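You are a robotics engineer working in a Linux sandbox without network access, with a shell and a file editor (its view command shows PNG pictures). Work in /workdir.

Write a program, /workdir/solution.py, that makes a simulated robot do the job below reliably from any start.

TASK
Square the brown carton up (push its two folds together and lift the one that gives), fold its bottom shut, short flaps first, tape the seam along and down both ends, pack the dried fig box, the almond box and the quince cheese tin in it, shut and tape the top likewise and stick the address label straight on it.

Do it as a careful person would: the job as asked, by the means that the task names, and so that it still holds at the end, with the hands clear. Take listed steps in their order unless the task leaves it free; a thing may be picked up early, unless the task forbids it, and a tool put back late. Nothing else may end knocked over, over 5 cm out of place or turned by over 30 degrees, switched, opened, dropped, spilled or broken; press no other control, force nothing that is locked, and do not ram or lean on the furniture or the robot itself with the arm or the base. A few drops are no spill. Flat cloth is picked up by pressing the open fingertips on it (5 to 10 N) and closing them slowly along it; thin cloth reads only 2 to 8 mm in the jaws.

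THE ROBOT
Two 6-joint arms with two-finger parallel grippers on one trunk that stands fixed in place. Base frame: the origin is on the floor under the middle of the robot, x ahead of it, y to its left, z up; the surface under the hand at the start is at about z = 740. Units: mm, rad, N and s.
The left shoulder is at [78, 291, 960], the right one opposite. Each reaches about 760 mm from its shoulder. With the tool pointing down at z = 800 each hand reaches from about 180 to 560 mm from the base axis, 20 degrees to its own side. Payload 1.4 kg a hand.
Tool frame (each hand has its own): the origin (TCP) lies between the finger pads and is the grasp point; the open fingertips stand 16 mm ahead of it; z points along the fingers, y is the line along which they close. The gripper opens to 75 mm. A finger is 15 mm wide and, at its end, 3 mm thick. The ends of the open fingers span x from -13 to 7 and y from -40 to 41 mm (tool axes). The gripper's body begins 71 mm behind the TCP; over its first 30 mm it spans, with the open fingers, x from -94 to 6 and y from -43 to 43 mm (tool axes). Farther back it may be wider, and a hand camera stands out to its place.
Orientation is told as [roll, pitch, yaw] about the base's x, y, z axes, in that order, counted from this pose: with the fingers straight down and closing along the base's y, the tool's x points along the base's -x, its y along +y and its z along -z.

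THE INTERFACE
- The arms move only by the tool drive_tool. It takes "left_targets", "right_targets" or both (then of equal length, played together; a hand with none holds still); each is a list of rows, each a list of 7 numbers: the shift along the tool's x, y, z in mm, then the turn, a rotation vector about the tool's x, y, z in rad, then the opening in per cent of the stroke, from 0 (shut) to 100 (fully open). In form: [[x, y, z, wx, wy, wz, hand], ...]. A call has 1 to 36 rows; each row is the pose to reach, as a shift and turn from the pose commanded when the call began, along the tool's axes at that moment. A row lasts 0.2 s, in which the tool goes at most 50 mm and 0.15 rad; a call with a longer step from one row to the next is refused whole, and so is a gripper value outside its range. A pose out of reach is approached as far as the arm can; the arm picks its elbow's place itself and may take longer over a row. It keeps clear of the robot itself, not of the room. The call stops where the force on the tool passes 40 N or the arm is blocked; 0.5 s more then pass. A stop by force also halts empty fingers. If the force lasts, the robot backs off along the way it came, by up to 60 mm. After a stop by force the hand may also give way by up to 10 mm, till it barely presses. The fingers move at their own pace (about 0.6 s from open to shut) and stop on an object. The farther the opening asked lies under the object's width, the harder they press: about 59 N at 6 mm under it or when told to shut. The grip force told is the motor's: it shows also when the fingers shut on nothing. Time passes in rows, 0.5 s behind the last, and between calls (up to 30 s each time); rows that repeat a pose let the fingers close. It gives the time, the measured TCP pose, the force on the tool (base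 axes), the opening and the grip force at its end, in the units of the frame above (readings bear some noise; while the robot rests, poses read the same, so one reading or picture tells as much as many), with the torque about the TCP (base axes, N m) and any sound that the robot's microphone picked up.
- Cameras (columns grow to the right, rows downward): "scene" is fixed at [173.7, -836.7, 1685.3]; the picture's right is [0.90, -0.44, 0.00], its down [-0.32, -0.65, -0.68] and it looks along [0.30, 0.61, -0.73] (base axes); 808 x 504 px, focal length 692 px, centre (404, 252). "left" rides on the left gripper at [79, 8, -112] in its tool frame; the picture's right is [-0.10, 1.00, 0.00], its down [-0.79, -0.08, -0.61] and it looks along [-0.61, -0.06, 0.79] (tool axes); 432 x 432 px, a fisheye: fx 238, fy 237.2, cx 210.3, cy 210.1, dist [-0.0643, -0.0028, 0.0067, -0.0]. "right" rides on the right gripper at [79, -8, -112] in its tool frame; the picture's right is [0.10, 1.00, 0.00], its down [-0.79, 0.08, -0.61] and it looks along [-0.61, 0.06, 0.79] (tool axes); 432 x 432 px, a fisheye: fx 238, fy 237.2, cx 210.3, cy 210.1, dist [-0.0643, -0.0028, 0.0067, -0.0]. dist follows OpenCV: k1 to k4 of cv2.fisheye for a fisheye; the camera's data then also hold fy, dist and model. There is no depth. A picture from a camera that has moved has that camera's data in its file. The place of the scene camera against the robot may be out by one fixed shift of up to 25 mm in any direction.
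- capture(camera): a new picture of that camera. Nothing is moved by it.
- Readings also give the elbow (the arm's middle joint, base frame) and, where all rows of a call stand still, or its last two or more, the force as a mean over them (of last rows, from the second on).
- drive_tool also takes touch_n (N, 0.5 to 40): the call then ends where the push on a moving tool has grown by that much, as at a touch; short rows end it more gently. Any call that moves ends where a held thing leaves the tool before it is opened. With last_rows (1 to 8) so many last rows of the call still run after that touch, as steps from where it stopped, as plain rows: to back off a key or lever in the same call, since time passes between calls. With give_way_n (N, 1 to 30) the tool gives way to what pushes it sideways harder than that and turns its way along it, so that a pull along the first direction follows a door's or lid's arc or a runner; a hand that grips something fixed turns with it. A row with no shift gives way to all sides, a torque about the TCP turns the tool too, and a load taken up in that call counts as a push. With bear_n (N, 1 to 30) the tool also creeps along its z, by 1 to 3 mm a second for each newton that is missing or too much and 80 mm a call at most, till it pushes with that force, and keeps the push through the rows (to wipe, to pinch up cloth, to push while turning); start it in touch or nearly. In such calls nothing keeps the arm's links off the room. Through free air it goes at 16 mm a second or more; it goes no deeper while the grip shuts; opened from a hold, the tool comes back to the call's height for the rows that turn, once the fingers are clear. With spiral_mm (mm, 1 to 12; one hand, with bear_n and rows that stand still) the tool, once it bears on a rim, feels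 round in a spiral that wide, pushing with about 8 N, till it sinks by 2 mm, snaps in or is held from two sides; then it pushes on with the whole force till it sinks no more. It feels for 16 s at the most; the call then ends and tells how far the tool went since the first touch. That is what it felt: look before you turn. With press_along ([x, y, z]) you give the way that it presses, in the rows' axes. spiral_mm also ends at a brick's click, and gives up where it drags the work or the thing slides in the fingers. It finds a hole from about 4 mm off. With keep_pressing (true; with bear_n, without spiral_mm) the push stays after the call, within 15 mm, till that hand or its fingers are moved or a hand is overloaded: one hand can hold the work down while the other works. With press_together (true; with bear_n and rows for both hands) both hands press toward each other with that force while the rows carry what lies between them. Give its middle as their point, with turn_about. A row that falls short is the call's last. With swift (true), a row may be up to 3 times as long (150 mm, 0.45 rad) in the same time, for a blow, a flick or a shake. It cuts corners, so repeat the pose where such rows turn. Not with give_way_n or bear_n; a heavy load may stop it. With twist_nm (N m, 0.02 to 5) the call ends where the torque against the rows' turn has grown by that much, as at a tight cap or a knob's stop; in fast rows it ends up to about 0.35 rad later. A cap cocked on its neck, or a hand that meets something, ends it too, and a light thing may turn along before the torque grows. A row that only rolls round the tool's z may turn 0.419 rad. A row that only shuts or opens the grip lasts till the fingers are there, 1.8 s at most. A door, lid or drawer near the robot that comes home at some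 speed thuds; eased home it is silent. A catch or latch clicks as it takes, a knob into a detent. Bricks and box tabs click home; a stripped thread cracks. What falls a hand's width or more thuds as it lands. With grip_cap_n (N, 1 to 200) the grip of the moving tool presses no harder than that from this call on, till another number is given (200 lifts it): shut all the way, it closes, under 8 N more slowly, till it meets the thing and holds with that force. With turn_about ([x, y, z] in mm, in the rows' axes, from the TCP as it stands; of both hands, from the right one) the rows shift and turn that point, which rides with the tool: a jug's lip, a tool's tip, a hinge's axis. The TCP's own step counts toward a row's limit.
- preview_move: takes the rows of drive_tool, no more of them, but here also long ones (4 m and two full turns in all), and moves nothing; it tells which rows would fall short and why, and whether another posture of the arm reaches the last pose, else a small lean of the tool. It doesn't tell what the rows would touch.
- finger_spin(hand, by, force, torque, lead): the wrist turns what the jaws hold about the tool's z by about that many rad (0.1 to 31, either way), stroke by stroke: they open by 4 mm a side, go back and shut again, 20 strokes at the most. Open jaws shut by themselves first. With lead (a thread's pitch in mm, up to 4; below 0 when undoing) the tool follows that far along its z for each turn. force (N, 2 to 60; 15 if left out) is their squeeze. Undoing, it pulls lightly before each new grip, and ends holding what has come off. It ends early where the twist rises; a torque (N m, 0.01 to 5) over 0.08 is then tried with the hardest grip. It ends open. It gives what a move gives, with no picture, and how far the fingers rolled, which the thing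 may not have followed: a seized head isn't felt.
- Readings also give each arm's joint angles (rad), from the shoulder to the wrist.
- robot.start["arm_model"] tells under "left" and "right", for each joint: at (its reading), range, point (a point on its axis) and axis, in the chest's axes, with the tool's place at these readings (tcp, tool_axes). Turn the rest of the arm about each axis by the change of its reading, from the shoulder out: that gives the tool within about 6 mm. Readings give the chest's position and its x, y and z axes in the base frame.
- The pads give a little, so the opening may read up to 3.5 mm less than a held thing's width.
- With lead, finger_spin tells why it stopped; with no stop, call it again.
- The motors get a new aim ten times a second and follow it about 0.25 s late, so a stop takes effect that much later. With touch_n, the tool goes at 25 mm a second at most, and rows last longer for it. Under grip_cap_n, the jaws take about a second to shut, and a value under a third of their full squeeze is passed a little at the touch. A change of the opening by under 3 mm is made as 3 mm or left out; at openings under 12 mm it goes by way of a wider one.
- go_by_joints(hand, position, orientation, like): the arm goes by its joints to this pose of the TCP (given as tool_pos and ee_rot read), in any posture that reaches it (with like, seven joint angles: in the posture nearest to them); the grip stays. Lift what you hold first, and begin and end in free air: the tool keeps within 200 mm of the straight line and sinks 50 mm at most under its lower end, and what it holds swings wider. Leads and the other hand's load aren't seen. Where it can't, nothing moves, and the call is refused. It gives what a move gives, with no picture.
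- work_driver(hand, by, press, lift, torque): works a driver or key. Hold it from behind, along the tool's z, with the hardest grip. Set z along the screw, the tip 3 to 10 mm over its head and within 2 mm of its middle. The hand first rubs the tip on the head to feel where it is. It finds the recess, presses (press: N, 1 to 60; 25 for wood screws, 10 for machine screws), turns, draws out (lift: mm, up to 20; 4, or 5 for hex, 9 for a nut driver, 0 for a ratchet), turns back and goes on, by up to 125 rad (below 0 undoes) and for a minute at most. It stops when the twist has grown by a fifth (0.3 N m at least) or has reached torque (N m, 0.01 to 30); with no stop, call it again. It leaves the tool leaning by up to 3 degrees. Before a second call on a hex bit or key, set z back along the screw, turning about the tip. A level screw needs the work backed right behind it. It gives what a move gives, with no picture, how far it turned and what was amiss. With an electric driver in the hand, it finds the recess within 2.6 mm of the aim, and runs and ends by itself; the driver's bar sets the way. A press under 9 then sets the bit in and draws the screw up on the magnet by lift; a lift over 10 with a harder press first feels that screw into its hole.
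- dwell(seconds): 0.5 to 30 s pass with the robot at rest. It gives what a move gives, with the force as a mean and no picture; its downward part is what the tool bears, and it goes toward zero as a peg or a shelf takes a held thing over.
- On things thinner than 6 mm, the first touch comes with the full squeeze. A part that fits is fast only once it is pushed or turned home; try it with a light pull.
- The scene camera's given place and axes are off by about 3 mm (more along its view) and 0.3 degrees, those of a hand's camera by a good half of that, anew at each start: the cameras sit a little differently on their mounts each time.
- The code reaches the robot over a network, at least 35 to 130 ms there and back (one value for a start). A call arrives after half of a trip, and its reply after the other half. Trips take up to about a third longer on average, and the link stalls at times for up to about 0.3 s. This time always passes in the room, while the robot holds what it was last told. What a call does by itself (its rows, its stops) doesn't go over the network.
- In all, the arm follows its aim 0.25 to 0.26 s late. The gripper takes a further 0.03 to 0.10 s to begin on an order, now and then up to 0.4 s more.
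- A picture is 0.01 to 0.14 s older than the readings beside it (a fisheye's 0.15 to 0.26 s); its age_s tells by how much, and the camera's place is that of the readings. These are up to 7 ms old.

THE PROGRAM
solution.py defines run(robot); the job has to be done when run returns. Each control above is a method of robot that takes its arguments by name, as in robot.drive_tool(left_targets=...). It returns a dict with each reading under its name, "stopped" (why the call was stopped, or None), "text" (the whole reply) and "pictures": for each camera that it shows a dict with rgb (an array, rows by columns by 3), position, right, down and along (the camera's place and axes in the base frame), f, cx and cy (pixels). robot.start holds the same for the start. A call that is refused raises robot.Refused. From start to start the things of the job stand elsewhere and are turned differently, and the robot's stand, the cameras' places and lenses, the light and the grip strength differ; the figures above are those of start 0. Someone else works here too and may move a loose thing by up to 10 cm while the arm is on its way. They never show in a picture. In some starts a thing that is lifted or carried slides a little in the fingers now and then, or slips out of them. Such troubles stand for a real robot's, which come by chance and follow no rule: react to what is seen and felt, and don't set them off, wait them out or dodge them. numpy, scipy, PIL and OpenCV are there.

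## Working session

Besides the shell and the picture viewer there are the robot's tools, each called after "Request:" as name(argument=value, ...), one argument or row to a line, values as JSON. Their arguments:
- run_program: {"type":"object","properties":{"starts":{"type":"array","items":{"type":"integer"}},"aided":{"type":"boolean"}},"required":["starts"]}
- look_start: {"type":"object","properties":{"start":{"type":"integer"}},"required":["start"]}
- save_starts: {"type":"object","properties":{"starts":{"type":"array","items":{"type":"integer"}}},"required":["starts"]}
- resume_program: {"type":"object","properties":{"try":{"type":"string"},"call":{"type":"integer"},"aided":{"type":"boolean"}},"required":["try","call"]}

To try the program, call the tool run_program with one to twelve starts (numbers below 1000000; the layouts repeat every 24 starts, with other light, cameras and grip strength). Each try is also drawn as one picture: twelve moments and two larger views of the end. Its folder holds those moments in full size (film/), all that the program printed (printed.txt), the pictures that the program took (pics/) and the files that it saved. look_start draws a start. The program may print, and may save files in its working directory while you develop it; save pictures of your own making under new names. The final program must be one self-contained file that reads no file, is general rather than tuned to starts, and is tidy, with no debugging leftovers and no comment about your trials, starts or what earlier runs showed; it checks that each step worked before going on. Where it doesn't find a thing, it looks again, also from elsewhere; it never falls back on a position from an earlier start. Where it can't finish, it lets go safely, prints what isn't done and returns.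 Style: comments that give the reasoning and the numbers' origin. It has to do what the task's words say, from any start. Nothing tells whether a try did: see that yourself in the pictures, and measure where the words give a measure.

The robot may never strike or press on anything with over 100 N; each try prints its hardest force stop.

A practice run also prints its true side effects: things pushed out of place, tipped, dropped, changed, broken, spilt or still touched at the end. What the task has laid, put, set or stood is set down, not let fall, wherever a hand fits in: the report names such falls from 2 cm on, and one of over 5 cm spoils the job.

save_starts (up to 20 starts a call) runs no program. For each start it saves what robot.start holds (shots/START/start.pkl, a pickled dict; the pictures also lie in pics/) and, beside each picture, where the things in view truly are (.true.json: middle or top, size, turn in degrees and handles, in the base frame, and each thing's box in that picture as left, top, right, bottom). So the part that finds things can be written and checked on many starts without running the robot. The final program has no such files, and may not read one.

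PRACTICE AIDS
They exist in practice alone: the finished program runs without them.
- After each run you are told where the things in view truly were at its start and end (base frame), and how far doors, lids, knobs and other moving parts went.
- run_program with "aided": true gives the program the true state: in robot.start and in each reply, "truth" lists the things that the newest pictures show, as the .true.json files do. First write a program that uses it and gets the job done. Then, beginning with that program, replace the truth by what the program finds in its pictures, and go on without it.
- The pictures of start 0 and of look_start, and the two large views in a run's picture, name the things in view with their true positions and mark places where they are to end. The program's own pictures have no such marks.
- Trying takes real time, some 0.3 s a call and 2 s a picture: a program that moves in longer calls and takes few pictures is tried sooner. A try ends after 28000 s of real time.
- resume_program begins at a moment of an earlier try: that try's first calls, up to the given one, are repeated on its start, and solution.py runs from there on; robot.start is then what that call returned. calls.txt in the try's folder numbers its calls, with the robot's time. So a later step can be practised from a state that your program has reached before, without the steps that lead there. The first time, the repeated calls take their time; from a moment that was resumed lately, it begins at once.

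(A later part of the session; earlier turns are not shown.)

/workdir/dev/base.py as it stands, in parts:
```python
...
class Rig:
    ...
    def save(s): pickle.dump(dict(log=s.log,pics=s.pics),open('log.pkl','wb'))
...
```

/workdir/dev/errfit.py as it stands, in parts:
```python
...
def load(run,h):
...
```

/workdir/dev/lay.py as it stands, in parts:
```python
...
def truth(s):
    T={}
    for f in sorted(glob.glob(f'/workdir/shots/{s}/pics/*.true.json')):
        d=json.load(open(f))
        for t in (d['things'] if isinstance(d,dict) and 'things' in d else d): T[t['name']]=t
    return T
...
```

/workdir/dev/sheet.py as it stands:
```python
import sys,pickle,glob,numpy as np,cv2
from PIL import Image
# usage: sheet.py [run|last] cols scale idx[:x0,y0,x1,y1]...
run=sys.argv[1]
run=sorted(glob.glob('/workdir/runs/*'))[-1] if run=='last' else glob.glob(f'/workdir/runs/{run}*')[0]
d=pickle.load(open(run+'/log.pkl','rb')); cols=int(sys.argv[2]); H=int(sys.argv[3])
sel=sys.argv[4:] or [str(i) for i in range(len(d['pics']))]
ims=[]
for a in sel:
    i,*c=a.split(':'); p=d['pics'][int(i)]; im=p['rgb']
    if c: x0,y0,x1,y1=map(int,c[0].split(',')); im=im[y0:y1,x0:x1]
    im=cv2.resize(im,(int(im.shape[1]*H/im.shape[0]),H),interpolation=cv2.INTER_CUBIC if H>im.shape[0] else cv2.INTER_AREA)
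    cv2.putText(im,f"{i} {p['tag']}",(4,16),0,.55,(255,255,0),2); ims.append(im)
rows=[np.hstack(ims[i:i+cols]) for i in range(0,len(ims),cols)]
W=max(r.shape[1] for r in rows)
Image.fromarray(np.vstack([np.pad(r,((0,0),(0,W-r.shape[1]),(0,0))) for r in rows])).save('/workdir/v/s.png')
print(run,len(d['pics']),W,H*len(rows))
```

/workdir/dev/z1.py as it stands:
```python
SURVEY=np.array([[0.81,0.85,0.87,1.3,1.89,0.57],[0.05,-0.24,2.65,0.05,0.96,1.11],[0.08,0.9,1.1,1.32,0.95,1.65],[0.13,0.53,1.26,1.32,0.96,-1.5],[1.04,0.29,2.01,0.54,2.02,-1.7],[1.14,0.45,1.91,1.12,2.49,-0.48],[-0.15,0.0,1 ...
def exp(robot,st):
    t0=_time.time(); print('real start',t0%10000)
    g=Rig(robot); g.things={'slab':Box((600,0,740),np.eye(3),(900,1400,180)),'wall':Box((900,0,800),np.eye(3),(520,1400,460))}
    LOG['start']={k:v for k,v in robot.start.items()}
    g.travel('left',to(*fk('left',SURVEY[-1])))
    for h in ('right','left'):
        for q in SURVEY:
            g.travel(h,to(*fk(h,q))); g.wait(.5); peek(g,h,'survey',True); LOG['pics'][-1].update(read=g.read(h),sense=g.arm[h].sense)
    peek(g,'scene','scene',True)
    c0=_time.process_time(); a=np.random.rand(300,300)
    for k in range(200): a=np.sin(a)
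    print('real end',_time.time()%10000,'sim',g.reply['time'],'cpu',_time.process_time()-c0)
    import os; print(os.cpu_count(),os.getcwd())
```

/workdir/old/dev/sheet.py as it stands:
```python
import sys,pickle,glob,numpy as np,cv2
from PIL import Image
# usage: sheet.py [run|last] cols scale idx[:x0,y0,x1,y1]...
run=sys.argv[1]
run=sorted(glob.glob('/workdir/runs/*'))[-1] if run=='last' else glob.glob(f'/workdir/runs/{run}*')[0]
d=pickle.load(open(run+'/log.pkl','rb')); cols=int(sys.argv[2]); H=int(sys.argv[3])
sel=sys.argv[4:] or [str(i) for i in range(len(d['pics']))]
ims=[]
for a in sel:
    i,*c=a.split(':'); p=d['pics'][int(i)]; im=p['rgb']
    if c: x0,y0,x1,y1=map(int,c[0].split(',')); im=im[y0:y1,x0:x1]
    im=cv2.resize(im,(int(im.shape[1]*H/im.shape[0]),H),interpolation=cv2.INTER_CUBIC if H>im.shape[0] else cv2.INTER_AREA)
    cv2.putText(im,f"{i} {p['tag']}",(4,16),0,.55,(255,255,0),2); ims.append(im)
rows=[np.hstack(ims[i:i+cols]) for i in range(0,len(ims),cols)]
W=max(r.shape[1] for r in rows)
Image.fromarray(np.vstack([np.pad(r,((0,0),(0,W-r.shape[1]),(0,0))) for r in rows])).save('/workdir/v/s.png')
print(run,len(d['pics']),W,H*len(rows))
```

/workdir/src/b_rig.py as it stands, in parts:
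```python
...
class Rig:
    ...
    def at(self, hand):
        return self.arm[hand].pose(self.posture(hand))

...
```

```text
start 3: the program ran to its end; ended at 75 s after 48 calls; force stops 0; side effects: none; picture: runs/059_start3/film.png
truly, at the start (base frame, mm): dried fig box middle [381.0, 88.0, 758.0], turned -175.0 degrees; brown carton inside top [435.0, -66.0, 818.0], turned -108.0 degrees; almond box middle [359.0, 218.0, 757.0], turned 131.0 degrees; quince cheese tin middle [338.0, -350.0, 762.0], turned -105.0 degrees; address label middle [486.0, 229.0, 815.0], turned -59.0 degrees; brown carton back bottom flap middle [347.0, -195.0, 751.0], turned to 0.0 degrees (shut 90.0, open 0.0); brown carton back wall middle [436.0, -224.0, 751.0], turned to 178.0 degrees (shut 90.0, open 0.0); brown carton front bottom flap middle [393.0, -53.0, 742.0], turned to 0.0 degrees (shut 90.0, open 0.0); brown carton left bottom flap middle [405.0, -25.0, 748.0], turned to 0.0 degrees (shut 90.0, open 0.0); brown carton back top flap middle [525.0, -253.0, 751.0], turned to 0.0 degrees (shut 90.0, open 0.0); brown carton left wall middle [491.0, -53.0, 748.0], turned to 2.0 degrees (shut 90.0, open 0.0); label feeder middle [508.0, 243.0, 777.0], turned -59.0 degrees; brown carton front top flap middle [571.0, -110.0, 742.0], turned to 0.0 degrees (shut 90.0, open 0.0); brown carton left top flap middle [577.0, -80.0, 748.0], turned to 0.0 degrees (shut 90.0, open 0.0); red tape gun middle [514.0, -507.0, 769.0], turned 25.0 degrees; leaflet middle [767.0, -110.0, 873.0], turned -108.0 degrees
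truly, at the end (base frame, mm): brown carton middle [482.0, -81.0, 742.0], turned -108.0 degrees; dried fig box middle [381.0, 88.0, 758.0], turned -175.0 degrees; brown carton inside top [435.0, -66.0, 818.0], turned -108.0 degrees; almond box middle [359.0, 218.0, 757.0], turned 131.0 degrees; quince cheese tin middle [338.0, -350.0, 762.0], turned -105.0 degrees; address label middle [486.0, 229.0, 815.0], turned -59.0 degrees; label feeder middle [508.0, 243.0, 777.0], turned -59.0 degrees; brown carton right wall middle [427.0, -253.0, 744.0], turned to 2.0 degrees (shut 90.0, open 0.0); brown carton back wall middle [436.0, -224.0, 751.0], turned to 178.0 degrees (shut 90.0, open 0.0); brown carton right bottom flap middle [341.0, -225.0, 744.0], turned to -0.0 degrees (shut 90.0, open 0.0); brown carton back bottom flap middle [347.0, -195.0, 751.0], turned to 0.0 degrees (shut 90.0, open 0.0); brown carton back top flap middle [525.0, -253.0, 751.0], turned to 0.0 degrees (shut 90.0, open 0.0); red tape gun middle [514.0, -507.0, 769.0], turned 25.0 degrees; brown carton front bottom flap middle [393.0, -53.0, 742.0], turned to 0.0 degrees (shut 90.0, open 0.0); brown carton front top flap middle [571.0, -110.0, 742.0], turned to 0.0 degrees (shut 90.0, open 0.0); brown carton left wall middle [491.0, -53.0, 748.0], turned to 2.0 degrees (shut 90.0, open 0.0)
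truly, parts that move: brown carton back bottom flap turns from 90 (shut) to 0 (open) degrees: 0 at the start, 0 to 0 on the way, 0 at the end; brown carton back wall turns from 90 (shut) to 0 (open) degrees: 178 at the start, 178 to 178 on the way, 178 at the end; brown carton front bottom flap turns from 90 (shut) to 0 (open) degrees: 0 at the start, 0 to 0 on the way, 0 at the end; brown carton left bottom flap turns from 90 (shut) to 0 (open) degrees: 0 at the start, 0 to 0 on the way, 0 at the end; brown carton back top flap turns from 90 (shut) to 0 (open) degrees: 0 at the start, 0 to 0 on the way, 0 at the end; brown carton left wall turns from 90 (shut) to 0 (open) degrees: 2 at the start, 2 to 2 on the way, 2 at the end; brown carton front top flap turns from 90 (shut) to 0 (open) degrees: 0 at the start, 0 to 0 on the way, 0 at the end; brown carton left top flap turns from 90 (shut) to 0 (open) degrees: 0 at the start, 0 to 0 on the way, 0 at the end

start 4: the program ran to its end; ended at 75 s after 48 calls; force stops 0; side effects: none; picture: runs/059_start4/film.png
truly, at the start (base frame, mm): dried fig box middle [434.0, 231.0, 758.0], turned 115.0 degrees; brown carton inside top [345.0, 7.0, 818.0], turned -105.0 degrees; almond box middle [365.0, 349.0, 757.0], turned 23.0 degrees; quince cheese tin middle [297.0, -309.0, 762.0], turned -113.0 degrees; address label middle [572.0, 267.0, 815.0], turned -70.0 degrees; brown carton back wall middle [355.0, -151.0, 751.0], turned to 178.0 degrees (shut 90.0, open 0.0); brown carton back bottom flap middle [264.0, -127.0, 751.0], turned to 0.0 degrees (shut 90.0, open 0.0); brown carton right wall middle [347.0, -180.0, 744.0], turned to 2.0 degrees (shut 90.0, open 0.0); brown carton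 right bottom flap middle [260.0, -157.0, 744.0], turned to -0.0 degrees (shut 90.0, open 0.0); brown carton back top flap middle [446.0, -175.0, 751.0], turned to 0.0 degrees (shut 90.0, open 0.0); brown carton right top flap middle [434.0, -203.0, 744.0], turned to -0.0 degrees (shut 90.0, open 0.0); brown carton front bottom flap middle [302.0, 18.0, 742.0], turned to 0.0 degrees (shut 90.0, open 0.0); brown carton left wall middle [401.0, 23.0, 748.0], turned to 2.0 degrees (shut 90.0, open 0.0); brown carton left bottom flap middle [314.0, 46.0, 748.0], turned to 0.0 degrees (shut 90.0, open 0.0); brown carton front top flap middle [484.0, -30.0, 742.0], turned to 0.0 degrees (shut 90.0, open 0.0); brown carton left top flap middle [488.0, 0.0, 748.0], turned to 0.0 degrees (shut 90.0, open 0.0)
truly, at the end (base frame, mm): brown carton middle [393.0, -6.0, 742.0], turned -105.0 degrees; dried fig box middle [434.0, 231.0, 758.0], turned 115.0 degrees; brown carton inside top [345.0, 7.0, 818.0], turned -105.0 degrees; almond box middle [365.0, 349.0, 757.0], turned 23.0 degrees; quince cheese tin middle [297.0, -309.0, 762.0], turned -113.0 degrees; address label middle [572.0, 267.0, 815.0], turned -70.0 degrees; red tape gun middle [504.0, -376.0, 769.0], turned -4.0 degrees; brown carton right top flap middle [434.0, -203.0, 744.0], turned to -0.0 degrees (shut 90.0, open 0.0); brown carton right wall middle [347.0, -180.0, 744.0], turned to 2.0 degrees (shut 90.0, open 0.0); brown carton back top flap middle [446.0, -175.0, 751.0], turned to 0.0 degrees (shut 90.0, open 0.0); brown carton back wall middle [355.0, -151.0, 751.0], turned to 178.0 degrees (shut 90.0, open 0.0); label feeder middle [596.0, 276.0, 777.0], turned -70.0 degrees; brown carton right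 bottom flap middle [260.0, -157.0, 744.0], turned to -0.0 degrees (shut 90.0, open 0.0); brown carton back bottom flap middle [264.0, -127.0, 751.0], turned to 0.0 degrees (shut 90.0, open 0.0); brown carton left bottom flap middle [314.0, 46.0, 748.0], turned to 0.0 degrees (shut 90.0, open 0.0); brown carton left wall middle [401.0, 23.0, 748.0], turned to 2.0 degrees (shut 90.0, open 0.0)
truly, parts that move: brown carton back wall turns from 90 (shut) to 0 (open) degrees: 178 at the start, 178 to 178 on the way, 178 at the end; brown carton back bottom flap turns from 90 (shut) to 0 (open) degrees: 0 at the start, 0 to 0 on the way, 0 at the end; brown carton right wall turns from 90 (shut) to 0 (open) degrees: 2 at the start, 2 to 2 on the way, 2 at the end; brown carton right bottom flap turns from 90 (shut) to 0 (open) degrees: -0 at the start, -0 to -0 on the way, -0 at the end; brown carton back top flap turns from 90 (shut) to 0 (open) degrees: 0 at the start, 0 to 0 on the way, 0 at the end; brown carton right top flap turns from 90 (shut) to 0 (open) degrees: -0 at the start, -0 to -0 on the way, -0 at the end; brown carton front bottom flap turns from 90 (shut) to 0 (open) degrees: 0 at the start, 0 to 0 on the way, 0 at the end; brown carton left wall turns from 90 (shut) to 0 (open) degrees: 2 at the start, 2 to 2 on the way, 2 at the end

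start 5: the program ran to its end; ended at 76 s after 48 calls; force stops 0; side effects: none; picture: runs/059_start5/film.png
truly, at the start (base frame, mm): brown carton middle [493.0, -60.0, 742.0], turned -59.0 degrees; dried fig box middle [426.0, 212.0, 758.0], turned -62.0 degrees; brown carton inside top [451.0, -86.0, 818.0], turned -59.0 degrees; almond box middle [483.0, 339.0, 757.0], turned 179.0 degrees; quince cheese tin middle [409.0, -233.0, 762.0], turned -91.0 degrees; address label middle [651.0, 280.0, 815.0], turned -85.0 degrees; brown carton left bottom flap middle [401.0, -81.0, 748.0], turned to 0.0 degrees (shut 90.0, open 0.0); brown carton front bottom flap middle [413.0, -109.0, 742.0], turned to 0.0 degrees (shut 90.0, open 0.0); brown carton left wall middle [478.0, -34.0, 748.0], turned to 2.0 degrees (shut 90.0, open 0.0); brown carton back bottom flap middle [492.0, -237.0, 751.0], turned to 0.0 degrees (shut 90.0, open 0.0); brown carton left top flap middle [555.0, 12.0, 748.0], turned to 0.0 degrees (shut 90.0, open 0.0); brown carton back wall middle [572.0, -188.0, 751.0], turned to 178.0 degrees (shut 90.0, open 0.0); brown carton front top flap middle [574.0, -11.0, 742.0], turned to 0.0 degrees (shut 90.0, open 0.0); brown carton back top flap middle [652.0, -139.0, 751.0], turned to 0.0 degrees (shut 90.0, open 0.0)
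truly, at the end (base frame, mm): brown carton middle [493.0, -60.0, 742.0], turned -59.0 degrees; dried fig box middle [426.0, 212.0, 758.0], turned -62.0 degrees; brown carton inside top [451.0, -86.0, 818.0], turned -59.0 degrees; almond box middle [483.0, 339.0, 757.0], turned 179.0 degrees; quince cheese tin middle [409.0, -233.0, 762.0], turned -91.0 degrees; address label middle [651.0, 280.0, 815.0], turned -85.0 degrees; brown carton back bottom flap middle [492.0, -237.0, 751.0], turned to 0.0 degrees (shut 90.0, open 0.0); brown carton front bottom flap middle [413.0, -109.0, 742.0], turned to 0.0 degrees (shut 90.0, open 0.0); brown carton back wall middle [572.0, -188.0, 751.0], turned to 178.0 degrees (shut 90.0, open 0.0); brown carton left bottom flap middle [401.0, -81.0, 748.0], turned to 0.0 degrees (shut 90.0, open 0.0); label feeder middle [677.0, 283.0, 777.0], turned -85.0 degrees; red tape gun middle [651.0, -373.0, 769.0], turned -13.0 degrees; brown carton left wall middle [478.0, -34.0, 748.0], turned to 2.0 degrees (shut 90.0, open 0.0); brown carton back top flap middle [652.0, -139.0, 751.0], turned to 0.0 degrees (shut 90.0, open 0.0); brown carton left top flap middle [555.0, 12.0, 748.0], turned to 0.0 degrees (shut 90.0, open 0.0)
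truly, parts that move: brown carton left bottom flap turns from 90 (shut) to 0 (open) degrees: 0 at the start, 0 to 0 on the way, 0 at the end; brown carton front bottom flap turns from 90 (shut) to 0 (open) degrees: 0 at the start, 0 to 0 on the way, 0 at the end; brown carton left wall turns from 90 (shut) to 0 (open) degrees: 2 at the start, 2 to 2 on the way, 2 at the end; brown carton back bottom flap turns from 90 (shut) to 0 (open) degrees: 0 at the start, 0 to 0 on the way, 0 at the end; brown carton left top flap turns from 90 (shut) to 0 (open) degrees: 0 at the start, 0 to 0 on the way, 0 at the end; brown carton back wall turns from 90 (shut) to 0 (open) degrees: 178 at the start, 178 to 178 on the way, 178 at the end; brown carton front top flap turns from 90 (shut) to 0 (open) degrees: 0 at the start, 0 to 0 on the way, 0 at the end; brown carton back top flap turns from 90 (shut) to 0 (open) degrees: 0 at the start, 0 to 0 on the way, 0 at the end

start 6: the program ran to its end; ended at 78 s after 48 calls; force stops 0; side effects: none; picture: runs/059_start6/film.png
truly, at the start (base frame, mm): dried fig box middle [353.0, 113.0, 758.0], turned -84.0 degrees; brown carton inside top [440.0, -55.0, 818.0], turned -90.0 degrees; almond box middle [417.0, 288.0, 757.0], turned -80.0 degrees; quince cheese tin middle [385.0, -385.0, 762.0], turned -90.0 degrees; address label middle [595.0, 200.0, 815.0], turned -90.0 degrees; brown carton back bottom flap middle [396.0, -205.0, 751.0], turned to 0.0 degrees (shut 90.0, open 0.0); brown carton right bottom flap middle [400.0, -235.0, 744.0], turned to -0.0 degrees (shut 90.0, open 0.0); brown carton back wall middle [490.0, -205.0, 751.0], turned to 178.0 degrees (shut 90.0, open 0.0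); brown carton front bottom flap middle [396.0, -55.0, 742.0], turned to 0.0 degrees (shut 90.0, open 0.0); brown carton right wall middle [490.0, -235.0, 744.0], turned to 2.0 degrees (shut 90.0, open 0.0); brown carton left bottom flap middle [400.0, -25.0, 748.0], turned to 0.0 degrees (shut 90.0, open 0.0); brown carton left wall middle [490.0, -25.0, 748.0], turned to 2.0 degrees (shut 90.0, open 0.0); brown carton back top flap middle [584.0, -205.0, 751.0], turned to 0.0 degrees (shut 90.0, open 0.0); brown carton right top flap middle [580.0, -235.0, 744.0], turned to -0.0 degrees (shut 90.0, open 0.0); label feeder middle [621.0, 200.0, 777.0], turned -90.0 degrees; brown carton front top flap middle [584.0, -55.0, 742.0], turned to 0.0 degrees (shut 90.0, open 0.0)
truly, at the end (base frame, mm): brown carton middle [490.0, -55.0, 742.0], turned -90.0 degrees; dried fig box middle [353.0, 113.0, 758.0], turned -84.0 degrees; brown carton inside top [440.0, -55.0, 818.0], turned -90.0 degrees; almond box middle [417.0, 288.0, 757.0], turned -80.0 degrees; quince cheese tin middle [385.0, -385.0, 762.0], turned -90.0 degrees; address label middle [595.0, 200.0, 815.0], turned -90.0 degrees; brown carton right bottom flap middle [400.0, -235.0, 744.0], turned to -0.0 degrees (shut 90.0, open 0.0); brown carton back bottom flap middle [396.0, -205.0, 751.0], turned to 0.0 degrees (shut 90.0, open 0.0); brown carton right wall middle [490.0, -235.0, 744.0], turned to 2.0 degrees (shut 90.0, open 0.0); red tape gun middle [514.0, -466.0, 769.0], turned 10.0 degrees; brown carton back wall middle [490.0, -205.0, 751.0], turned to 178.0 degrees (shut 90.0, open 0.0); brown carton right top flap middle [580.0, -235.0, 744.0], turned to -0.0 degrees (shut 90.0, open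 0.0); label feeder middle [621.0, 200.0, 777.0], turned -90.0 degrees; brown carton back top flap middle [584.0, -205.0, 751.0], turned to 0.0 degrees (shut 90.0, open 0.0); brown carton front bottom flap middle [396.0, -55.0, 742.0], turned to 0.0 degrees (shut 90.0, open 0.0); brown carton left bottom flap middle [400.0, -25.0, 748.0], turned to 0.0 degrees (shut 90.0, open 0.0)
truly, parts that move: brown carton back bottom flap turns from 90 (shut) to 0 (open) degrees: 0 at the start, 0 to 0 on the way, 0 at the end; brown carton right bottom flap turns from 90 (shut) to 0 (open) degrees: -0 at the start, -0 to -0 on the way, -0 at the end; brown carton back wall turns from 90 (shut) to 0 (open) degrees: 178 at the start, 178 to 178 on the way, 178 at the end; brown carton front bottom flap turns from 90 (shut) to 0 (open) degrees: 0 at the start, 0 to 0 on the way, 0 at the end; brown carton right wall turns from 90 (shut) to 0 (open) degrees: 2 at the start, 2 to 2 on the way, 2 at the end; brown carton left bottom flap turns from 90 (shut) to 0 (open) degrees: 0 at the start, 0 to 0 on the way, 0 at the end; brown carton left wall turns from 90 (shut) to 0 (open) degrees: 2 at the start, 2 to 2 on the way, 2 at the end; brown carton back top flap turns from 90 (shut) to 0 (open) degrees: 0 at the start, 0 to 0 on the way, 0 at the end

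start 7: the program ran to its end; ended at 75 s after 48 calls; force stops 0; side effects: none; picture: runs/059_start7/film.png
truly, at the start (base frame, mm): brown carton middle [426.0, 23.0, 742.0], turned -96.0 degrees; dried fig box middle [354.0, 251.0, 758.0], turned -103.0 degrees; brown carton inside top [377.0, 29.0, 818.0], turned -96.0 degrees; almond box middle [325.0, 392.0, 757.0], turned -41.0 degrees; quince cheese tin middle [341.0, -250.0, 762.0], turned -82.0 degrees; address label middle [542.0, 301.0, 815.0], turned -115.0 degrees; brown carton back bottom flap middle [317.0, -116.0, 751.0], turned to 0.0 degrees (shut 90.0, open 0.0); brown carton right bottom flap middle [318.0, -146.0, 744.0], turned to -0.0 degrees (shut 90.0, open 0.0); brown carton back wall middle [411.0, -126.0, 751.0], turned to 178.0 degrees (shut 90.0, open 0.0); brown carton right wall middle [407.0, -156.0, 744.0], turned to 2.0 degrees (shut 90.0, open 0.0); brown carton front bottom flap middle [333.0, 33.0, 742.0], turned to 0.0 degrees (shut 90.0, open 0.0); brown carton left bottom flap middle [340.0, 63.0, 748.0], turned to 0.0 degrees (shut 90.0, open 0.0); label feeder middle [566.0, 291.0, 777.0], turned -115.0 degrees; brown carton left wall middle [429.0, 53.0, 748.0], turned to 2.0 degrees (shut 90.0, open 0.0); brown carton back top flap middle [504.0, -135.0, 751.0], turned to 0.0 degrees (shut 90.0, open 0.0); brown carton right top flap middle [497.0, -165.0, 744.0], turned to -0.0 degrees (shut 90.0, open 0.0)
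truly, at the end (base frame, mm): brown carton middle [426.0, 23.0, 742.0], turned -96.0 degrees; dried fig box middle [354.0, 251.0, 758.0], turned -103.0 degrees; brown carton inside top [377.0, 29.0, 818.0], turned -96.0 degrees; almond box middle [325.0, 392.0, 757.0], turned -41.0 degrees; quince cheese tin middle [341.0, -250.0, 762.0], turned -82.0 degrees; address label middle [542.0, 301.0, 815.0], turned -115.0 degrees; label feeder middle [566.0, 291.0, 777.0], turned -115.0 degrees; red tape gun middle [565.0, -370.0, 769.0], turned 5.0 degrees; brown carton right wall middle [407.0, -156.0, 744.0], turned to 2.0 degrees (shut 90.0, open 0.0); brown carton right bottom flap middle [318.0, -146.0, 744.0], turned to -0.0 degrees (shut 90.0, open 0.0); brown carton back wall middle [411.0, -126.0, 751.0], turned to 178.0 degrees (shut 90.0, open 0.0); brown carton right top flap middle [497.0, -165.0, 744.0], turned to -0.0 degrees (shut 90.0, open 0.0); brown carton back bottom flap middle [317.0, -116.0, 751.0], turned to 0.0 degrees (shut 90.0, open 0.0); brown carton back top flap middle [504.0, -135.0, 751.0], turned to 0.0 degrees (shut 90.0, open 0.0); brown carton left bottom flap middle [340.0, 63.0, 748.0], turned to 0.0 degrees (shut 90.0, open 0.0); brown carton left wall middle [429.0, 53.0, 748.0], turned to 2.0 degrees (shut 90.0, open 0.0)
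truly, parts that move: brown carton back bottom flap turns from 90 (shut) to 0 (open) degrees: 0 at the start, 0 to 0 on the way, 0 at the end; brown carton right bottom flap turns from 90 (shut) to 0 (open) degrees: -0 at the start, -0 to -0 on the way, -0 at the end; brown carton back wall turns from 90 (shut) to 0 (open) degrees: 178 at the start, 178 to 178 on the way, 178 at the end; brown carton right wall turns from 90 (shut) to 0 (open) degrees: 2 at the start, 2 to 2 on the way, 2 at the end; brown carton front bottom flap turns from 90 (shut) to 0 (open) degrees: 0 at the start, 0 to 0 on the way, 0 at the end; brown carton left bottom flap turns from 90 (shut) to 0 (open) degrees: 0 at the start, 0 to 0 on the way, 0 at the end; brown carton left wall turns from 90 (shut) to 0 (open) degrees: 2 at the start, 2 to 2 on the way, 2 at the end; brown carton back top flap turns from 90 (shut) to 0 (open) degrees: 0 at the start, 0 to 0 on the way, 0 at the end

start 8: the program ran to its end; ended at 73 s after 48 calls; force stops 0; side effects: none; picture: runs/059_start8/film.png
truly, at the start (base frame, mm): dried fig box middle [466.0, 405.0, 758.0], turned -166.0 degrees; brown carton inside top [440.0, 45.0, 818.0], turned -90.0 degrees; almond box middle [386.0, 232.0, 757.0], turned -84.0 degrees; quince cheese tin middle [385.0, -285.0, 762.0], turned -90.0 degrees; address label middle [595.0, 300.0, 815.0], turned -90.0 degrees; brown carton back bottom flap middle [396.0, -105.0, 751.0], turned to 0.0 degrees (shut 90.0, open 0.0); brown carton front bottom flap middle [396.0, 45.0, 742.0], turned to 0.0 degrees (shut 90.0, open 0.0); brown carton right bottom flap middle [400.0, -135.0, 744.0], turned to -0.0 degrees (shut 90.0, open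 0.0); brown carton left bottom flap middle [400.0, 75.0, 748.0], turned to 0.0 degrees (shut 90.0, open 0.0); brown carton back wall middle [490.0, -105.0, 751.0], turned to 178.0 degrees (shut 90.0, open 0.0); brown carton right wall middle [490.0, -135.0, 744.0], turned to 2.0 degrees (shut 90.0, open 0.0); brown carton left wall middle [490.0, 75.0, 748.0], turned to 2.0 degrees (shut 90.0, open 0.0); brown carton back top flap middle [584.0, -105.0, 751.0], turned to 0.0 degrees (shut 90.0, open 0.0); brown carton right top flap middle [580.0, -135.0, 744.0], turned to -0.0 degrees (shut 90.0, open 0.0); brown carton front top flap middle [584.0, 45.0, 742.0], turned to 0.0 degrees (shut 90.0, open 0.0); brown carton left top flap middle [580.0, 75.0, 748.0], turned to 0.0 degrees (shut 90.0, open 0.0)
truly, at the end (base frame, mm): brown carton middle [490.0, 45.0, 742.0], turned -90.0 degrees; dried fig box middle [466.0, 405.0, 758.0], turned -166.0 degrees; brown carton inside top [440.0, 45.0, 818.0], turned -90.0 degrees; almond box middle [386.0, 232.0, 757.0], turned -84.0 degrees; quince cheese tin middle [385.0, -285.0, 762.0], turned -90.0 degrees; address label middle [595.0, 300.0, 815.0], turned -90.0 degrees; red tape gun middle [514.0, -366.0, 769.0], turned 10.0 degrees; label feeder middle [621.0, 300.0, 777.0], turned -90.0 degrees; brown carton right bottom flap middle [400.0, -135.0, 744.0], turned to -0.0 degrees (shut 90.0, open 0.0); brown carton back bottom flap middle [396.0, -105.0, 751.0], turned to 0.0 degrees (shut 90.0, open 0.0); brown carton right wall middle [490.0, -135.0, 744.0], turned to 2.0 degrees (shut 90.0, open 0.0); brown carton left bottom flap middle [400.0, 75.0, 748.0], turned to 0.0 degrees (shut 90.0, open 0.0);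 brown carton back wall middle [490.0, -105.0, 751.0], turned to 178.0 degrees (shut 90.0, open 0.0); brown carton left wall middle [490.0, 75.0, 748.0], turned to 2.0 degrees (shut 90.0, open 0.0); brown carton front bottom flap middle [396.0, 45.0, 742.0], turned to 0.0 degrees (shut 90.0, open 0.0); brown carton right top flap middle [580.0, -135.0, 744.0], turned to -0.0 degrees (shut 90.0, open 0.0)
truly, parts that move: brown carton back bottom flap turns from 90 (shut) to 0 (open) degrees: 0 at the start, 0 to 0 on the way, 0 at the end; brown carton front bottom flap turns from 90 (shut) to 0 (open) degrees: 0 at the start, 0 to 0 on the way, 0 at the end; brown carton right bottom flap turns from 90 (shut) to 0 (open) degrees: -0 at the start, -0 to -0 on the way, -0 at the end; brown carton left bottom flap turns from 90 (shut) to 0 (open) degrees: 0 at the start, 0 to 0 on the way, 0 at the end; brown carton back wall turns from 90 (shut) to 0 (open) degrees: 178 at the start, 178 to 178 on the way, 178 at the end; brown carton right wall turns from 90 (shut) to 0 (open) degrees: 2 at the start, 2 to 2 on the way, 2 at the end; brown carton left wall turns from 90 (shut) to 0 (open) degrees: 2 at the start, 2 to 2 on the way, 2 at the end; brown carton back top flap turns from 90 (shut) to 0 (open) degrees: 0 at the start, 0 to 0 on the way, 0 at the end

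start 9: the program ran to its end; ended at 75 s after 48 calls; force stops 0; side effects: none; picture: runs/059_start9/film.png
truly, at the start (base frame, mm): brown carton middle [460.0, -26.0, 742.0], turned -91.0 degrees; dried fig box middle [446.0, 145.0, 758.0], turned 178.0 degrees; brown carton inside top [410.0, -26.0, 818.0], turned -91.0 degrees; almond box middle [586.0, 146.0, 757.0], turned -34.0 degrees; quince cheese tin middle [350.0, -302.0, 762.0], turned -99.0 degrees; address label middle [593.0, 296.0, 815.0], turned -90.0 degrees; brown carton back bottom flap middle [365.0, -175.0, 751.0], turned to 0.0 degrees (shut 90.0, open 0.0); brown carton front bottom flap middle [366.0, -25.0, 742.0], turned to 0.0 degrees (shut 90.0, open 0.0); brown carton back wall middle [458.0, -176.0, 751.0], turned to 178.0 degrees (shut 90.0, open 0.0); brown carton left bottom flap middle [370.0, 5.0, 748.0], turned to 0.0 degrees (shut 90.0, open 0.0); brown carton left wall middle [460.0, 4.0, 748.0], turned to 2.0 degrees (shut 90.0, open 0.0); brown carton back top flap middle [552.0, -177.0, 751.0], turned to 0.0 degrees (shut 90.0, open 0.0); brown carton front top flap middle [554.0, -27.0, 742.0], turned to 0.0 degrees (shut 90.0, open 0.0); brown carton left top flap middle [550.0, 3.0, 748.0], turned to 0.0 degrees (shut 90.0, open 0.0)
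truly, at the end (base frame, mm): brown carton middle [460.0, -26.0, 742.0], turned -91.0 degrees; dried fig box middle [446.0, 145.0, 758.0], turned 178.0 degrees; brown carton inside top [410.0, -26.0, 818.0], turned -91.0 degrees; almond box middle [586.0, 146.0, 757.0], turned -34.0 degrees; quince cheese tin middle [350.0, -302.0, 762.0], turned -99.0 degrees; address label middle [593.0, 296.0, 815.0], turned -90.0 degrees; brown carton back bottom flap middle [365.0, -175.0, 751.0], turned to 0.0 degrees (shut 90.0, open 0.0); brown carton back wall middle [458.0, -176.0, 751.0], turned to 178.0 degrees (shut 90.0, open 0.0); label feeder middle [619.0, 296.0, 777.0], turned -90.0 degrees; red tape gun middle [601.0, -386.0, 769.0], turned 24.0 degrees; brown carton back top flap middle [552.0, -177.0, 751.0], turned to 0.0 degrees (shut 90.0, open 0.0); brown carton front bottom flap middle [366.0, -25.0, 742.0], turned to 0.0 degrees (shut 90.0, open 0.0); brown carton left bottom flap middle [370.0, 5.0, 748.0], turned to 0.0 degrees (shut 90.0, open 0.0); brown carton left wall middle [460.0, 4.0, 748.0], turned to 2.0 degrees (shut 90.0, open 0.0); brown carton front top flap middle [554.0, -27.0, 742.0], turned to 0.0 degrees (shut 90.0, open 0.0)
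truly, parts that move: brown carton back bottom flap turns from 90 (shut) to 0 (open) degrees: 0 at the start, 0 to 0 on the way, 0 at the end; brown carton front bottom flap turns from 90 (shut) to 0 (open) degrees: 0 at the start, 0 to 0 on the way, 0 at the end; brown carton back wall turns from 90 (shut) to 0 (open) degrees: 178 at the start, 178 to 178 on the way, 178 at the end; brown carton left bottom flap turns from 90 (shut) to 0 (open) degrees: 0 at the start, 0 to 0 on the way, 0 at the end; brown carton left wall turns from 90 (shut) to 0 (open) degrees: 2 at the start, 2 to 2 on the way, 2 at the end; brown carton back top flap turns from 90 (shut) to 0 (open) degrees: 0 at the start, 0 to 0 on the way, 0 at the end; brown carton front top flap turns from 90 (shut) to 0 (open) degrees: 0 at the start, 0 to 0 on the way, 0 at the end; brown carton left top flap turns from 90 (shut) to 0 (open) degrees: 0 at the start, 0 to 0 on the way, 0 at the end

start 10: the program ran to its end; ended at 74 s after 48 calls; force stops 0; side effects: none; picture: runs/059_start10/film.png
truly, at the start (base frame, mm): brown carton middle [355.0, -99.0, 742.0], turned -84.0 degrees; dried fig box middle [484.0, 162.0, 758.0], turned -32.0 degrees; brown carton inside top [306.0, -104.0, 818.0], turned -84.0 degrees; almond box middle [384.0, 282.0, 757.0], turned -125.0 degrees; quince cheese tin middle [351.0, -393.0, 762.0], turned -100.0 degrees; address label middle [611.0, 134.0, 815.0], turned -95.0 degrees; brown carton back wall middle [370.0, -248.0, 751.0], turned to 178.0 degrees (shut 90.0, open 0.0); brown carton left wall middle [352.0, -69.0, 748.0], turned to 2.0 degrees (shut 90.0, open 0.0); brown carton back bottom flap middle [277.0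, -258.0, 751.0], turned to 0.0 degrees (shut 90.0, open 0.0); brown carton right wall middle [373.0, -278.0, 744.0], turned to 2.0 degrees (shut 90.0, open 0.0); brown carton back top flap middle [464.0, -239.0, 751.0], turned to 0.0 degrees (shut 90.0, open 0.0); brown carton front bottom flap middle [262.0, -109.0, 742.0], turned to 0.0 degrees (shut 90.0, open 0.0); brown carton left bottom flap middle [262.0, -78.0, 748.0], turned to 0.0 degrees (shut 90.0, open 0.0); brown carton front top flap middle [448.0, -89.0, 742.0], turned to 0.0 degrees (shut 90.0, open 0.0); brown carton right bottom flap middle [284.0, -287.0, 744.0], turned to -0.0 degrees (shut 90.0, open 0.0); brown carton left top flap middle [441.0, -60.0, 748.0], turned to 0.0 degrees (shut 90.0, open 0.0)
truly, at the end (base frame, mm): brown carton middle [355.0, -99.0, 742.0], turned -84.0 degrees; dried fig box middle [484.0, 162.0, 758.0], turned -32.0 degrees; brown carton inside top [306.0, -104.0, 818.0], turned -84.0 degrees; almond box middle [384.0, 282.0, 757.0], turned -125.0 degrees; quince cheese tin middle [351.0, -393.0, 762.0], turned -100.0 degrees; address label middle [611.0, 134.0, 815.0], turned -95.0 degrees; brown carton right wall middle [373.0, -278.0, 744.0], turned to 2.0 degrees (shut 90.0, open 0.0); brown carton back wall middle [370.0, -248.0, 751.0], turned to 178.0 degrees (shut 90.0, open 0.0); brown carton right top flap middle [463.0, -269.0, 744.0], turned to -0.0 degrees (shut 90.0, open 0.0); brown carton right bottom flap middle [284.0, -287.0, 744.0], turned to -0.0 degrees (shut 90.0, open 0.0); brown carton back top flap middle [464.0, -239.0, 751.0], turned to 0.0 degrees (shut 90.0, open 0.0); brown carton back bottom flap middle [277.0, -258.0, 751.0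], turned to 0.0 degrees (shut 90.0, open 0.0); red tape gun middle [575.0, -455.0, 769.0], turned 4.0 degrees; brown carton front top flap middle [448.0, -89.0, 742.0], turned to 0.0 degrees (shut 90.0, open 0.0); brown carton front bottom flap middle [262.0, -109.0, 742.0], turned to 0.0 degrees (shut 90.0, open 0.0); brown carton left wall middle [352.0, -69.0, 748.0], turned to 2.0 degrees (shut 90.0, open 0.0)
truly, parts that move: brown carton back wall turns from 90 (shut) to 0 (open) degrees: 178 at the start, 178 to 178 on the way, 178 at the end; brown carton left wall turns from 90 (shut) to 0 (open) degrees: 2 at the start, 2 to 2 on the way, 2 at the end; brown carton back bottom flap turns from 90 (shut) to 0 (open) degrees: 0 at the start, 0 to 0 on the way, 0 at the end; brown carton right wall turns from 90 (shut) to 0 (open) degrees: 2 at the start, 2 to 2 on the way, 2 at the end; brown carton back top flap turns from 90 (shut) to 0 (open) degrees: 0 at the start, 0 to 0 on the way, 0 at the end; brown carton front bottom flap turns from 90 (shut) to 0 (open) degrees: 0 at the start, 0 to 0 on the way, 0 at the end; brown carton left bottom flap turns from 90 (shut) to 0 (open) degrees: 0 at the start, 0 to 0 on the way, 0 at the end; brown carton front top flap turns from 90 (shut) to 0 (open) degrees: 0 at the start, 0 to 0 on the way, 0 at the end

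start 13: the program ran to its end; ended at 76 s after 48 calls; force stops 0; side effects: none; picture: runs/059_start13/film.png
truly, at the start (base frame, mm): dried fig box middle [456.0, 193.0, 758.0], turned -76.0 degrees; brown carton inside top [524.0, -52.0, 818.0], turned 176.0 degrees; almond box middle [374.0, 364.0, 757.0], turned 57.0 degrees; quince cheese tin middle [321.0, -308.0, 762.0], turned -108.0 degrees; address label middle [583.0, 195.0, 815.0], turned -107.0 degrees; brown carton back wall middle [371.0, -92.0, 751.0], turned to 178.0 degrees (shut 90.0, open 0.0); brown carton right wall middle [341.0, -90.0, 744.0], turned to 2.0 degrees (shut 90.0, open 0.0); brown carton back top flap middle [365.0, -185.0, 751.0], turned to 0.0 degrees (shut 90.0, open 0.0); brown carton right top flap middle [335.0, -180.0, 744.0], turned to -0.0 degrees (shut 90.0, open 0.0); brown carton right bottom flap middle [347.0, 0.0, 744.0], turned to -0.0 degrees (shut 90.0, open 0.0); brown carton back bottom flap middle [378.0, 2.0, 751.0], turned to 0.0 degrees (shut 90.0, open 0.0); brown carton front top flap middle [515.0, -195.0, 742.0], turned to 0.0 degrees (shut 90.0, open 0.0); brown carton left wall middle [551.0, -104.0, 748.0], turned to 2.0 degrees (shut 90.0, open 0.0); brown carton left top flap middle [545.0, -193.0, 748.0], turned to 0.0 degrees (shut 90.0, open 0.0); brown carton front bottom flap middle [527.0, -8.0, 742.0], turned to 0.0 degrees (shut 90.0, open 0.0); brown carton left bottom flap middle [557.0, -14.0, 748.0], turned to 0.0 degrees (shut 90.0, open 0.0)
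truly, at the end (base frame, mm): dried fig box middle [456.0, 193.0, 758.0], turned -76.0 degrees; brown carton inside top [524.0, -52.0, 818.0], turned 176.0 degrees; almond box middle [374.0, 364.0, 757.0], turned 57.0 degrees; quince cheese tin middle [321.0, -308.0, 762.0], turned -108.0 degrees; address label middle [583.0, 195.0, 815.0], turned -107.0 degrees; red tape gun middle [458.0, -453.0, 769.0], turned -14.0 degrees; brown carton back top flap middle [365.0, -185.0, 751.0], turned to 0.0 degrees (shut 90.0, open 0.0); brown carton right top flap middle [335.0, -180.0, 744.0], turned to -0.0 degrees (shut 90.0, open 0.0); brown carton front top flap middle [515.0, -195.0, 742.0], turned to 0.0 degrees (shut 90.0, open 0.0); brown carton left top flap middle [545.0, -193.0, 748.0], turned to 0.0 degrees (shut 90.0, open 0.0); brown carton back wall middle [371.0, -92.0, 751.0], turned to 178.0 degrees (shut 90.0, open 0.0); label feeder middle [608.0, 187.0, 777.0], turned -107.0 degrees; brown carton left wall middle [551.0, -104.0, 748.0], turned to 2.0 degrees (shut 90.0, open 0.0); brown carton back bottom flap middle [378.0, 2.0, 751.0], turned to 0.0 degrees (shut 90.0, open 0.0); brown carton right bottom flap middle [347.0, 0.0, 744.0], turned to -0.0 degrees (shut 90.0, open 0.0); brown carton front bottom flap middle [527.0, -8.0, 742.0], turned to 0.0 degrees (shut 90.0, open 0.0)
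truly, parts that move: brown carton back wall turns from 90 (shut) to 0 (open) degrees: 178 at the start, 178 to 178 on the way, 178 at the end; brown carton right wall turns from 90 (shut) to 0 (open) degrees: 2 at the start, 2 to 2 on the way, 2 at the end; brown carton back top flap turns from 90 (shut) to 0 (open) degrees: 0 at the start, 0 to 0 on the way, 0 at the end; brown carton right top flap turns from 90 (shut) to 0 (open) degrees: -0 at the start, -0 to -0 on the way, -0 at the end; brown carton right bottom flap turns from 90 (shut) to 0 (open) degrees: -0 at the start, -0 to -0 on the way, -0 at the end; brown carton back bottom flap turns from 90 (shut) to 0 (open) degrees: 0 at the start, 0 to 0 on the way, 0 at the end; brown carton front top flap turns from 90 (shut) to 0 (open) degrees: 0 at the start, 0 to 0 on the way, 0 at the end; brown carton left wall turns from 90 (shut) to 0 (open) degrees: 2 at the start, 2 to 2 on the way, 2 at the end
```

```bash
cd /workdir; for d in runs/059*; do echo $d $(cat $d/log.txt | tr '\n' ' '); done | cut -c1-200
python3 dev/sheet.py 059_start13 5 330
```

```text
runs/059_start0 real start 9965.419518709183 real end 3.745940685272217 sim 74.0 cpu 0.2037636249999999 2 /workdir/runs/059_start0
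runs/059_start1 real start 9994.662975788116 real end 32.566810607910156 sim 78.3 cpu 0.20162986400000005 2 /workdir/runs/059_start1
runs/059_start10 real start 9979.548800468445 real end 17.92510175704956 sim 73.8 cpu 0.20007546399999998 2 /workdir/runs/059_start10
runs/059_start13 real start 9978.603596687317 real end 18.159820079803467 sim 75.4 cpu 0.19681516900000007 2 /workdir/runs/059_start13
runs/059_start2 real start 9993.98202419281 real end 31.978907108306885 sim 74.0 cpu 0.19799919100000007 2 /workdir/runs/059_start2
runs/059_start3 real start 9995.334579229355 real end 33.12689018249512 sim 74.9 cpu 0.2028740670000001 2 /workdir/runs/059_start3
runs/059_start4 real start 9994.736897945404 real end 32.094578981399536 sim 75.0 cpu 0.19684304100000005 2 /workdir/runs/059_start4
runs/059_start5 real start 9965.539759635925 real end 6.197237491607666 sim 75.9 cpu 0.20898136499999986 2 /workdir/runs/059_start5
runs/059_start6 real start 9965.411600589752 real end 6.0865631103515625 sim 77.9 cpu 0.20935563700000004 2 /workdir/runs/059_start6
runs/059_start7 real start 9978.927149295807 real end 17.610667943954468 sim 74.5 cpu 0.20051599399999998 2 /workdir/runs/059_start7
runs/059_start8 real start 9978.696137666702 real end 17.627360105514526 sim 73.1 cpu 0.20110709300000007 2 /workdir/runs/059_start8
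runs/059_start9 real start 9965.396059274673 real end 5.793440341949463 sim 74.6 cpu 0.20987113299999993 2 /workdir/runs/059_start9
/workdir/runs/059_start13 15 1849 990
```

View /workdir/v/s.png

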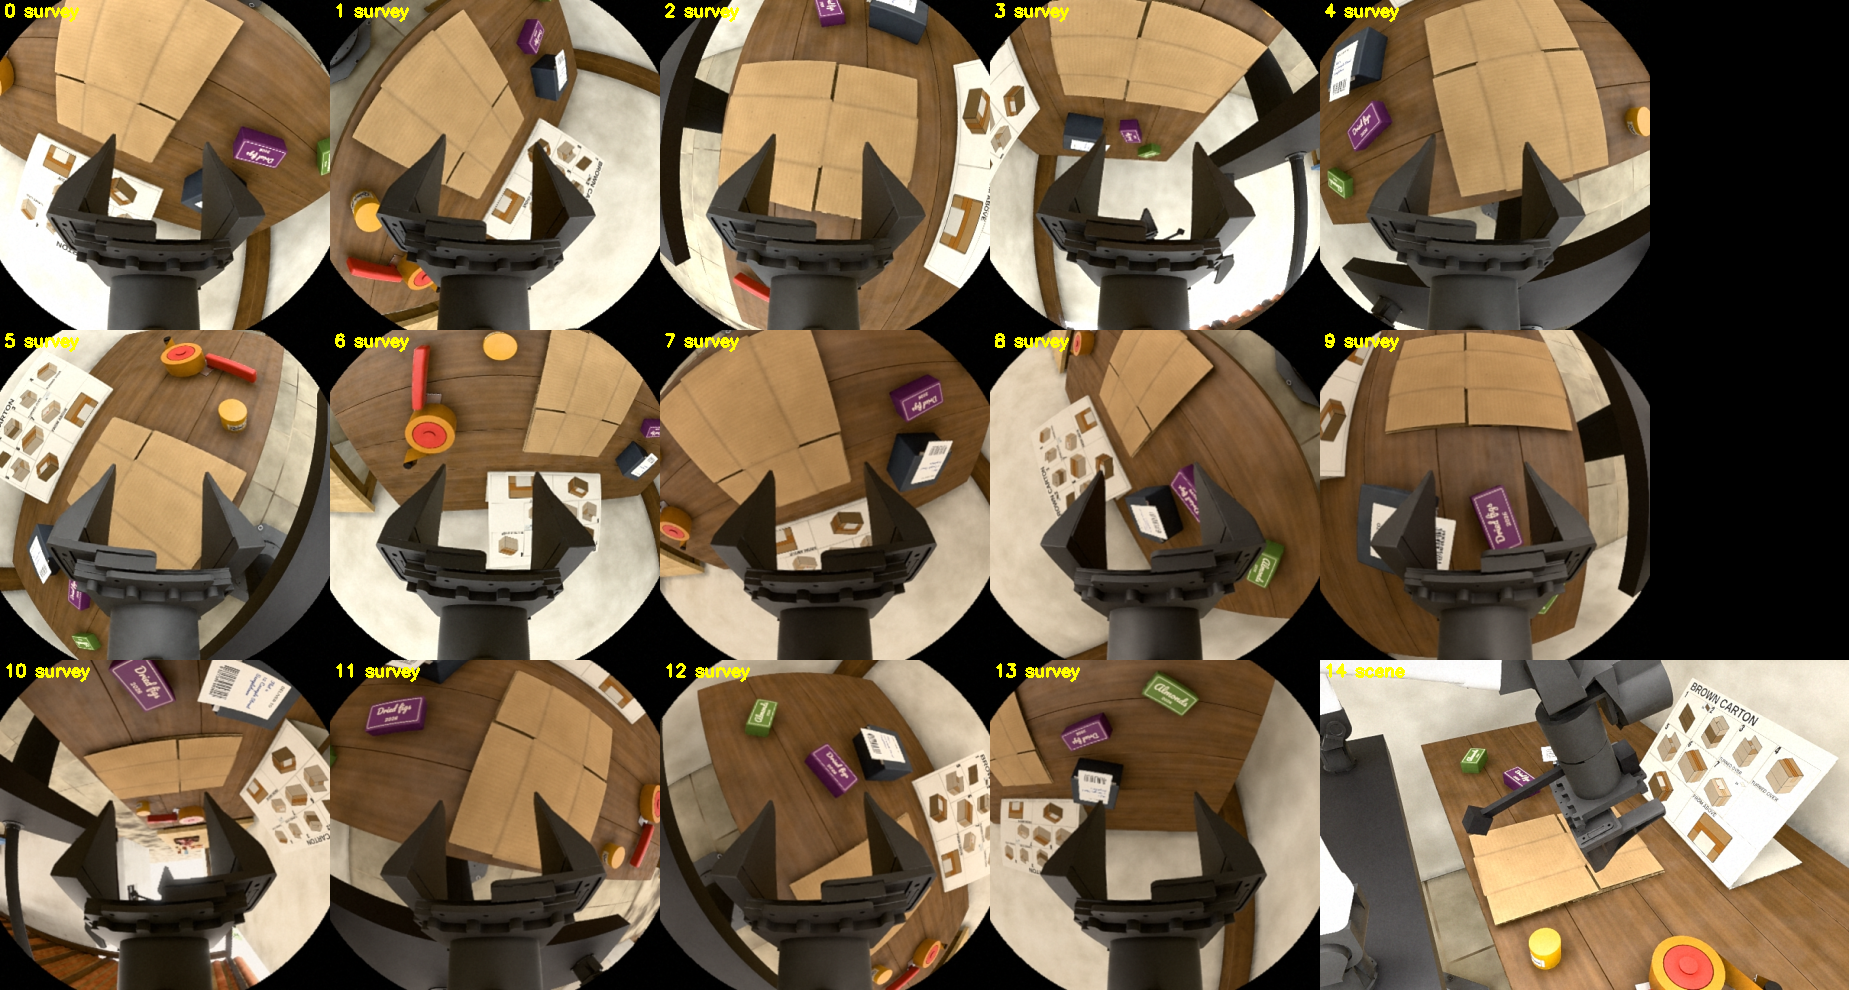

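```bash
cd /workdir; cat > dev/col.py <<'E'
import pickle,glob,numpy as np,cv2
from PIL import Image
H=np.zeros((500,700)); C=np.zeros((500,700,3))
for f in sorted(glob.glob('/workdir/runs/059*/log.pkl')):
    for p in pickle.load(open(f,'rb'))['pics'][:14]:
        im=cv2.GaussianBlur(p['rgb'].astype(np.float32),(0,0),1.0)[:330]; L=np.log(im+6)
        g=np.abs(cv2.morphologyEx(L,cv2.MORPH_GRADIENT,np.ones((5,5)))).max(2); ok=(g<.15)&(im.max(2)>35)
        a=(L[...,0]-L[...,1])[ok]; b=(L[...,1]-L[...,2])[ok]
        i=np.clip(((2.2-b)*150).astype(int),0,499); j=np.clip(((a+1)*230).astype(int),0,699)
        np.add.at(H,(i,j),1); np.add.at(C,(i,j),im[ok])
im=np.where(H[...,None]>3,C/np.maximum(H,1)[...,None],255).astype(np.uint8); im=cv2.resize(im,None,fx=2,fy=2,interpolation=0)
for a in np.arange(-1,2,.25): x=int((a+1)*460); cv2.line(im,(x,0),(x,999),(200,200,255),1); cv2.putText(im,f'{a:.2f}',(x,990),0,.5,(0,0,0),1)
for b in np.arange(-1,2.2,.25): y=int((2.2-b)*300); cv2.line(im,(0,y),(1399,y),(200,200,255),1); cv2.putText(im,f'{b:.2f}',(0,y),0,.5,(0,0,0),1)
Image.fromarray(im).save('/workdir/v/s.png')
p=pickle.load(open(f,'rb'))['pics'][0]; print({k:v for k,v in p.items() if k in('f','fy','cx','cy','dist','age_s','model')})
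for f in sorted(glob.glob('/workdir/runs/059*/log.pkl')):
    for p in pickle.load(open(f,'rb'))['pics']:
        for t in p['truth'] or []:
            if 'leaf' in t['name']: print(f[-18:-8],{k:v for k,v in t.items() if k!='box'}); break
        else: continue
        break
E
python3 dev/col.py
```

```text
{'f': 238.0, 'cx': 210.3, 'cy': 210.1, 'fy': 237.2, 'dist': array([-0.0643, -0.0028,  0.0067, -0.    ]), 'model': 'fisheye', 'age_s': 0.208}
059_start1 {'name': 'leaflet', 'centre': [741.0, -76.0, 873.0], 'size': [420.0, 193.0, 265.0], 'yaw': -90.0, 'tilt': 0, 'foot_top_z': [740.0, 1005.0]}
059_start3 {'name': 'leaflet', 'centre': [767.0, -110.0, 873.0], 'size': [420.0, 193.0, 265.0], 'yaw': -108.0, 'tilt': 0, 'foot_top_z': [740.0, 1005.0]}
059_start9 {'name': 'leaflet', 'centre': [790.0, -21.0, 873.0], 'size': [420.0, 193.0, 265.0], 'yaw': -102.0, 'tilt': 0, 'foot_top_z': [740.0, 1005.0]}
```

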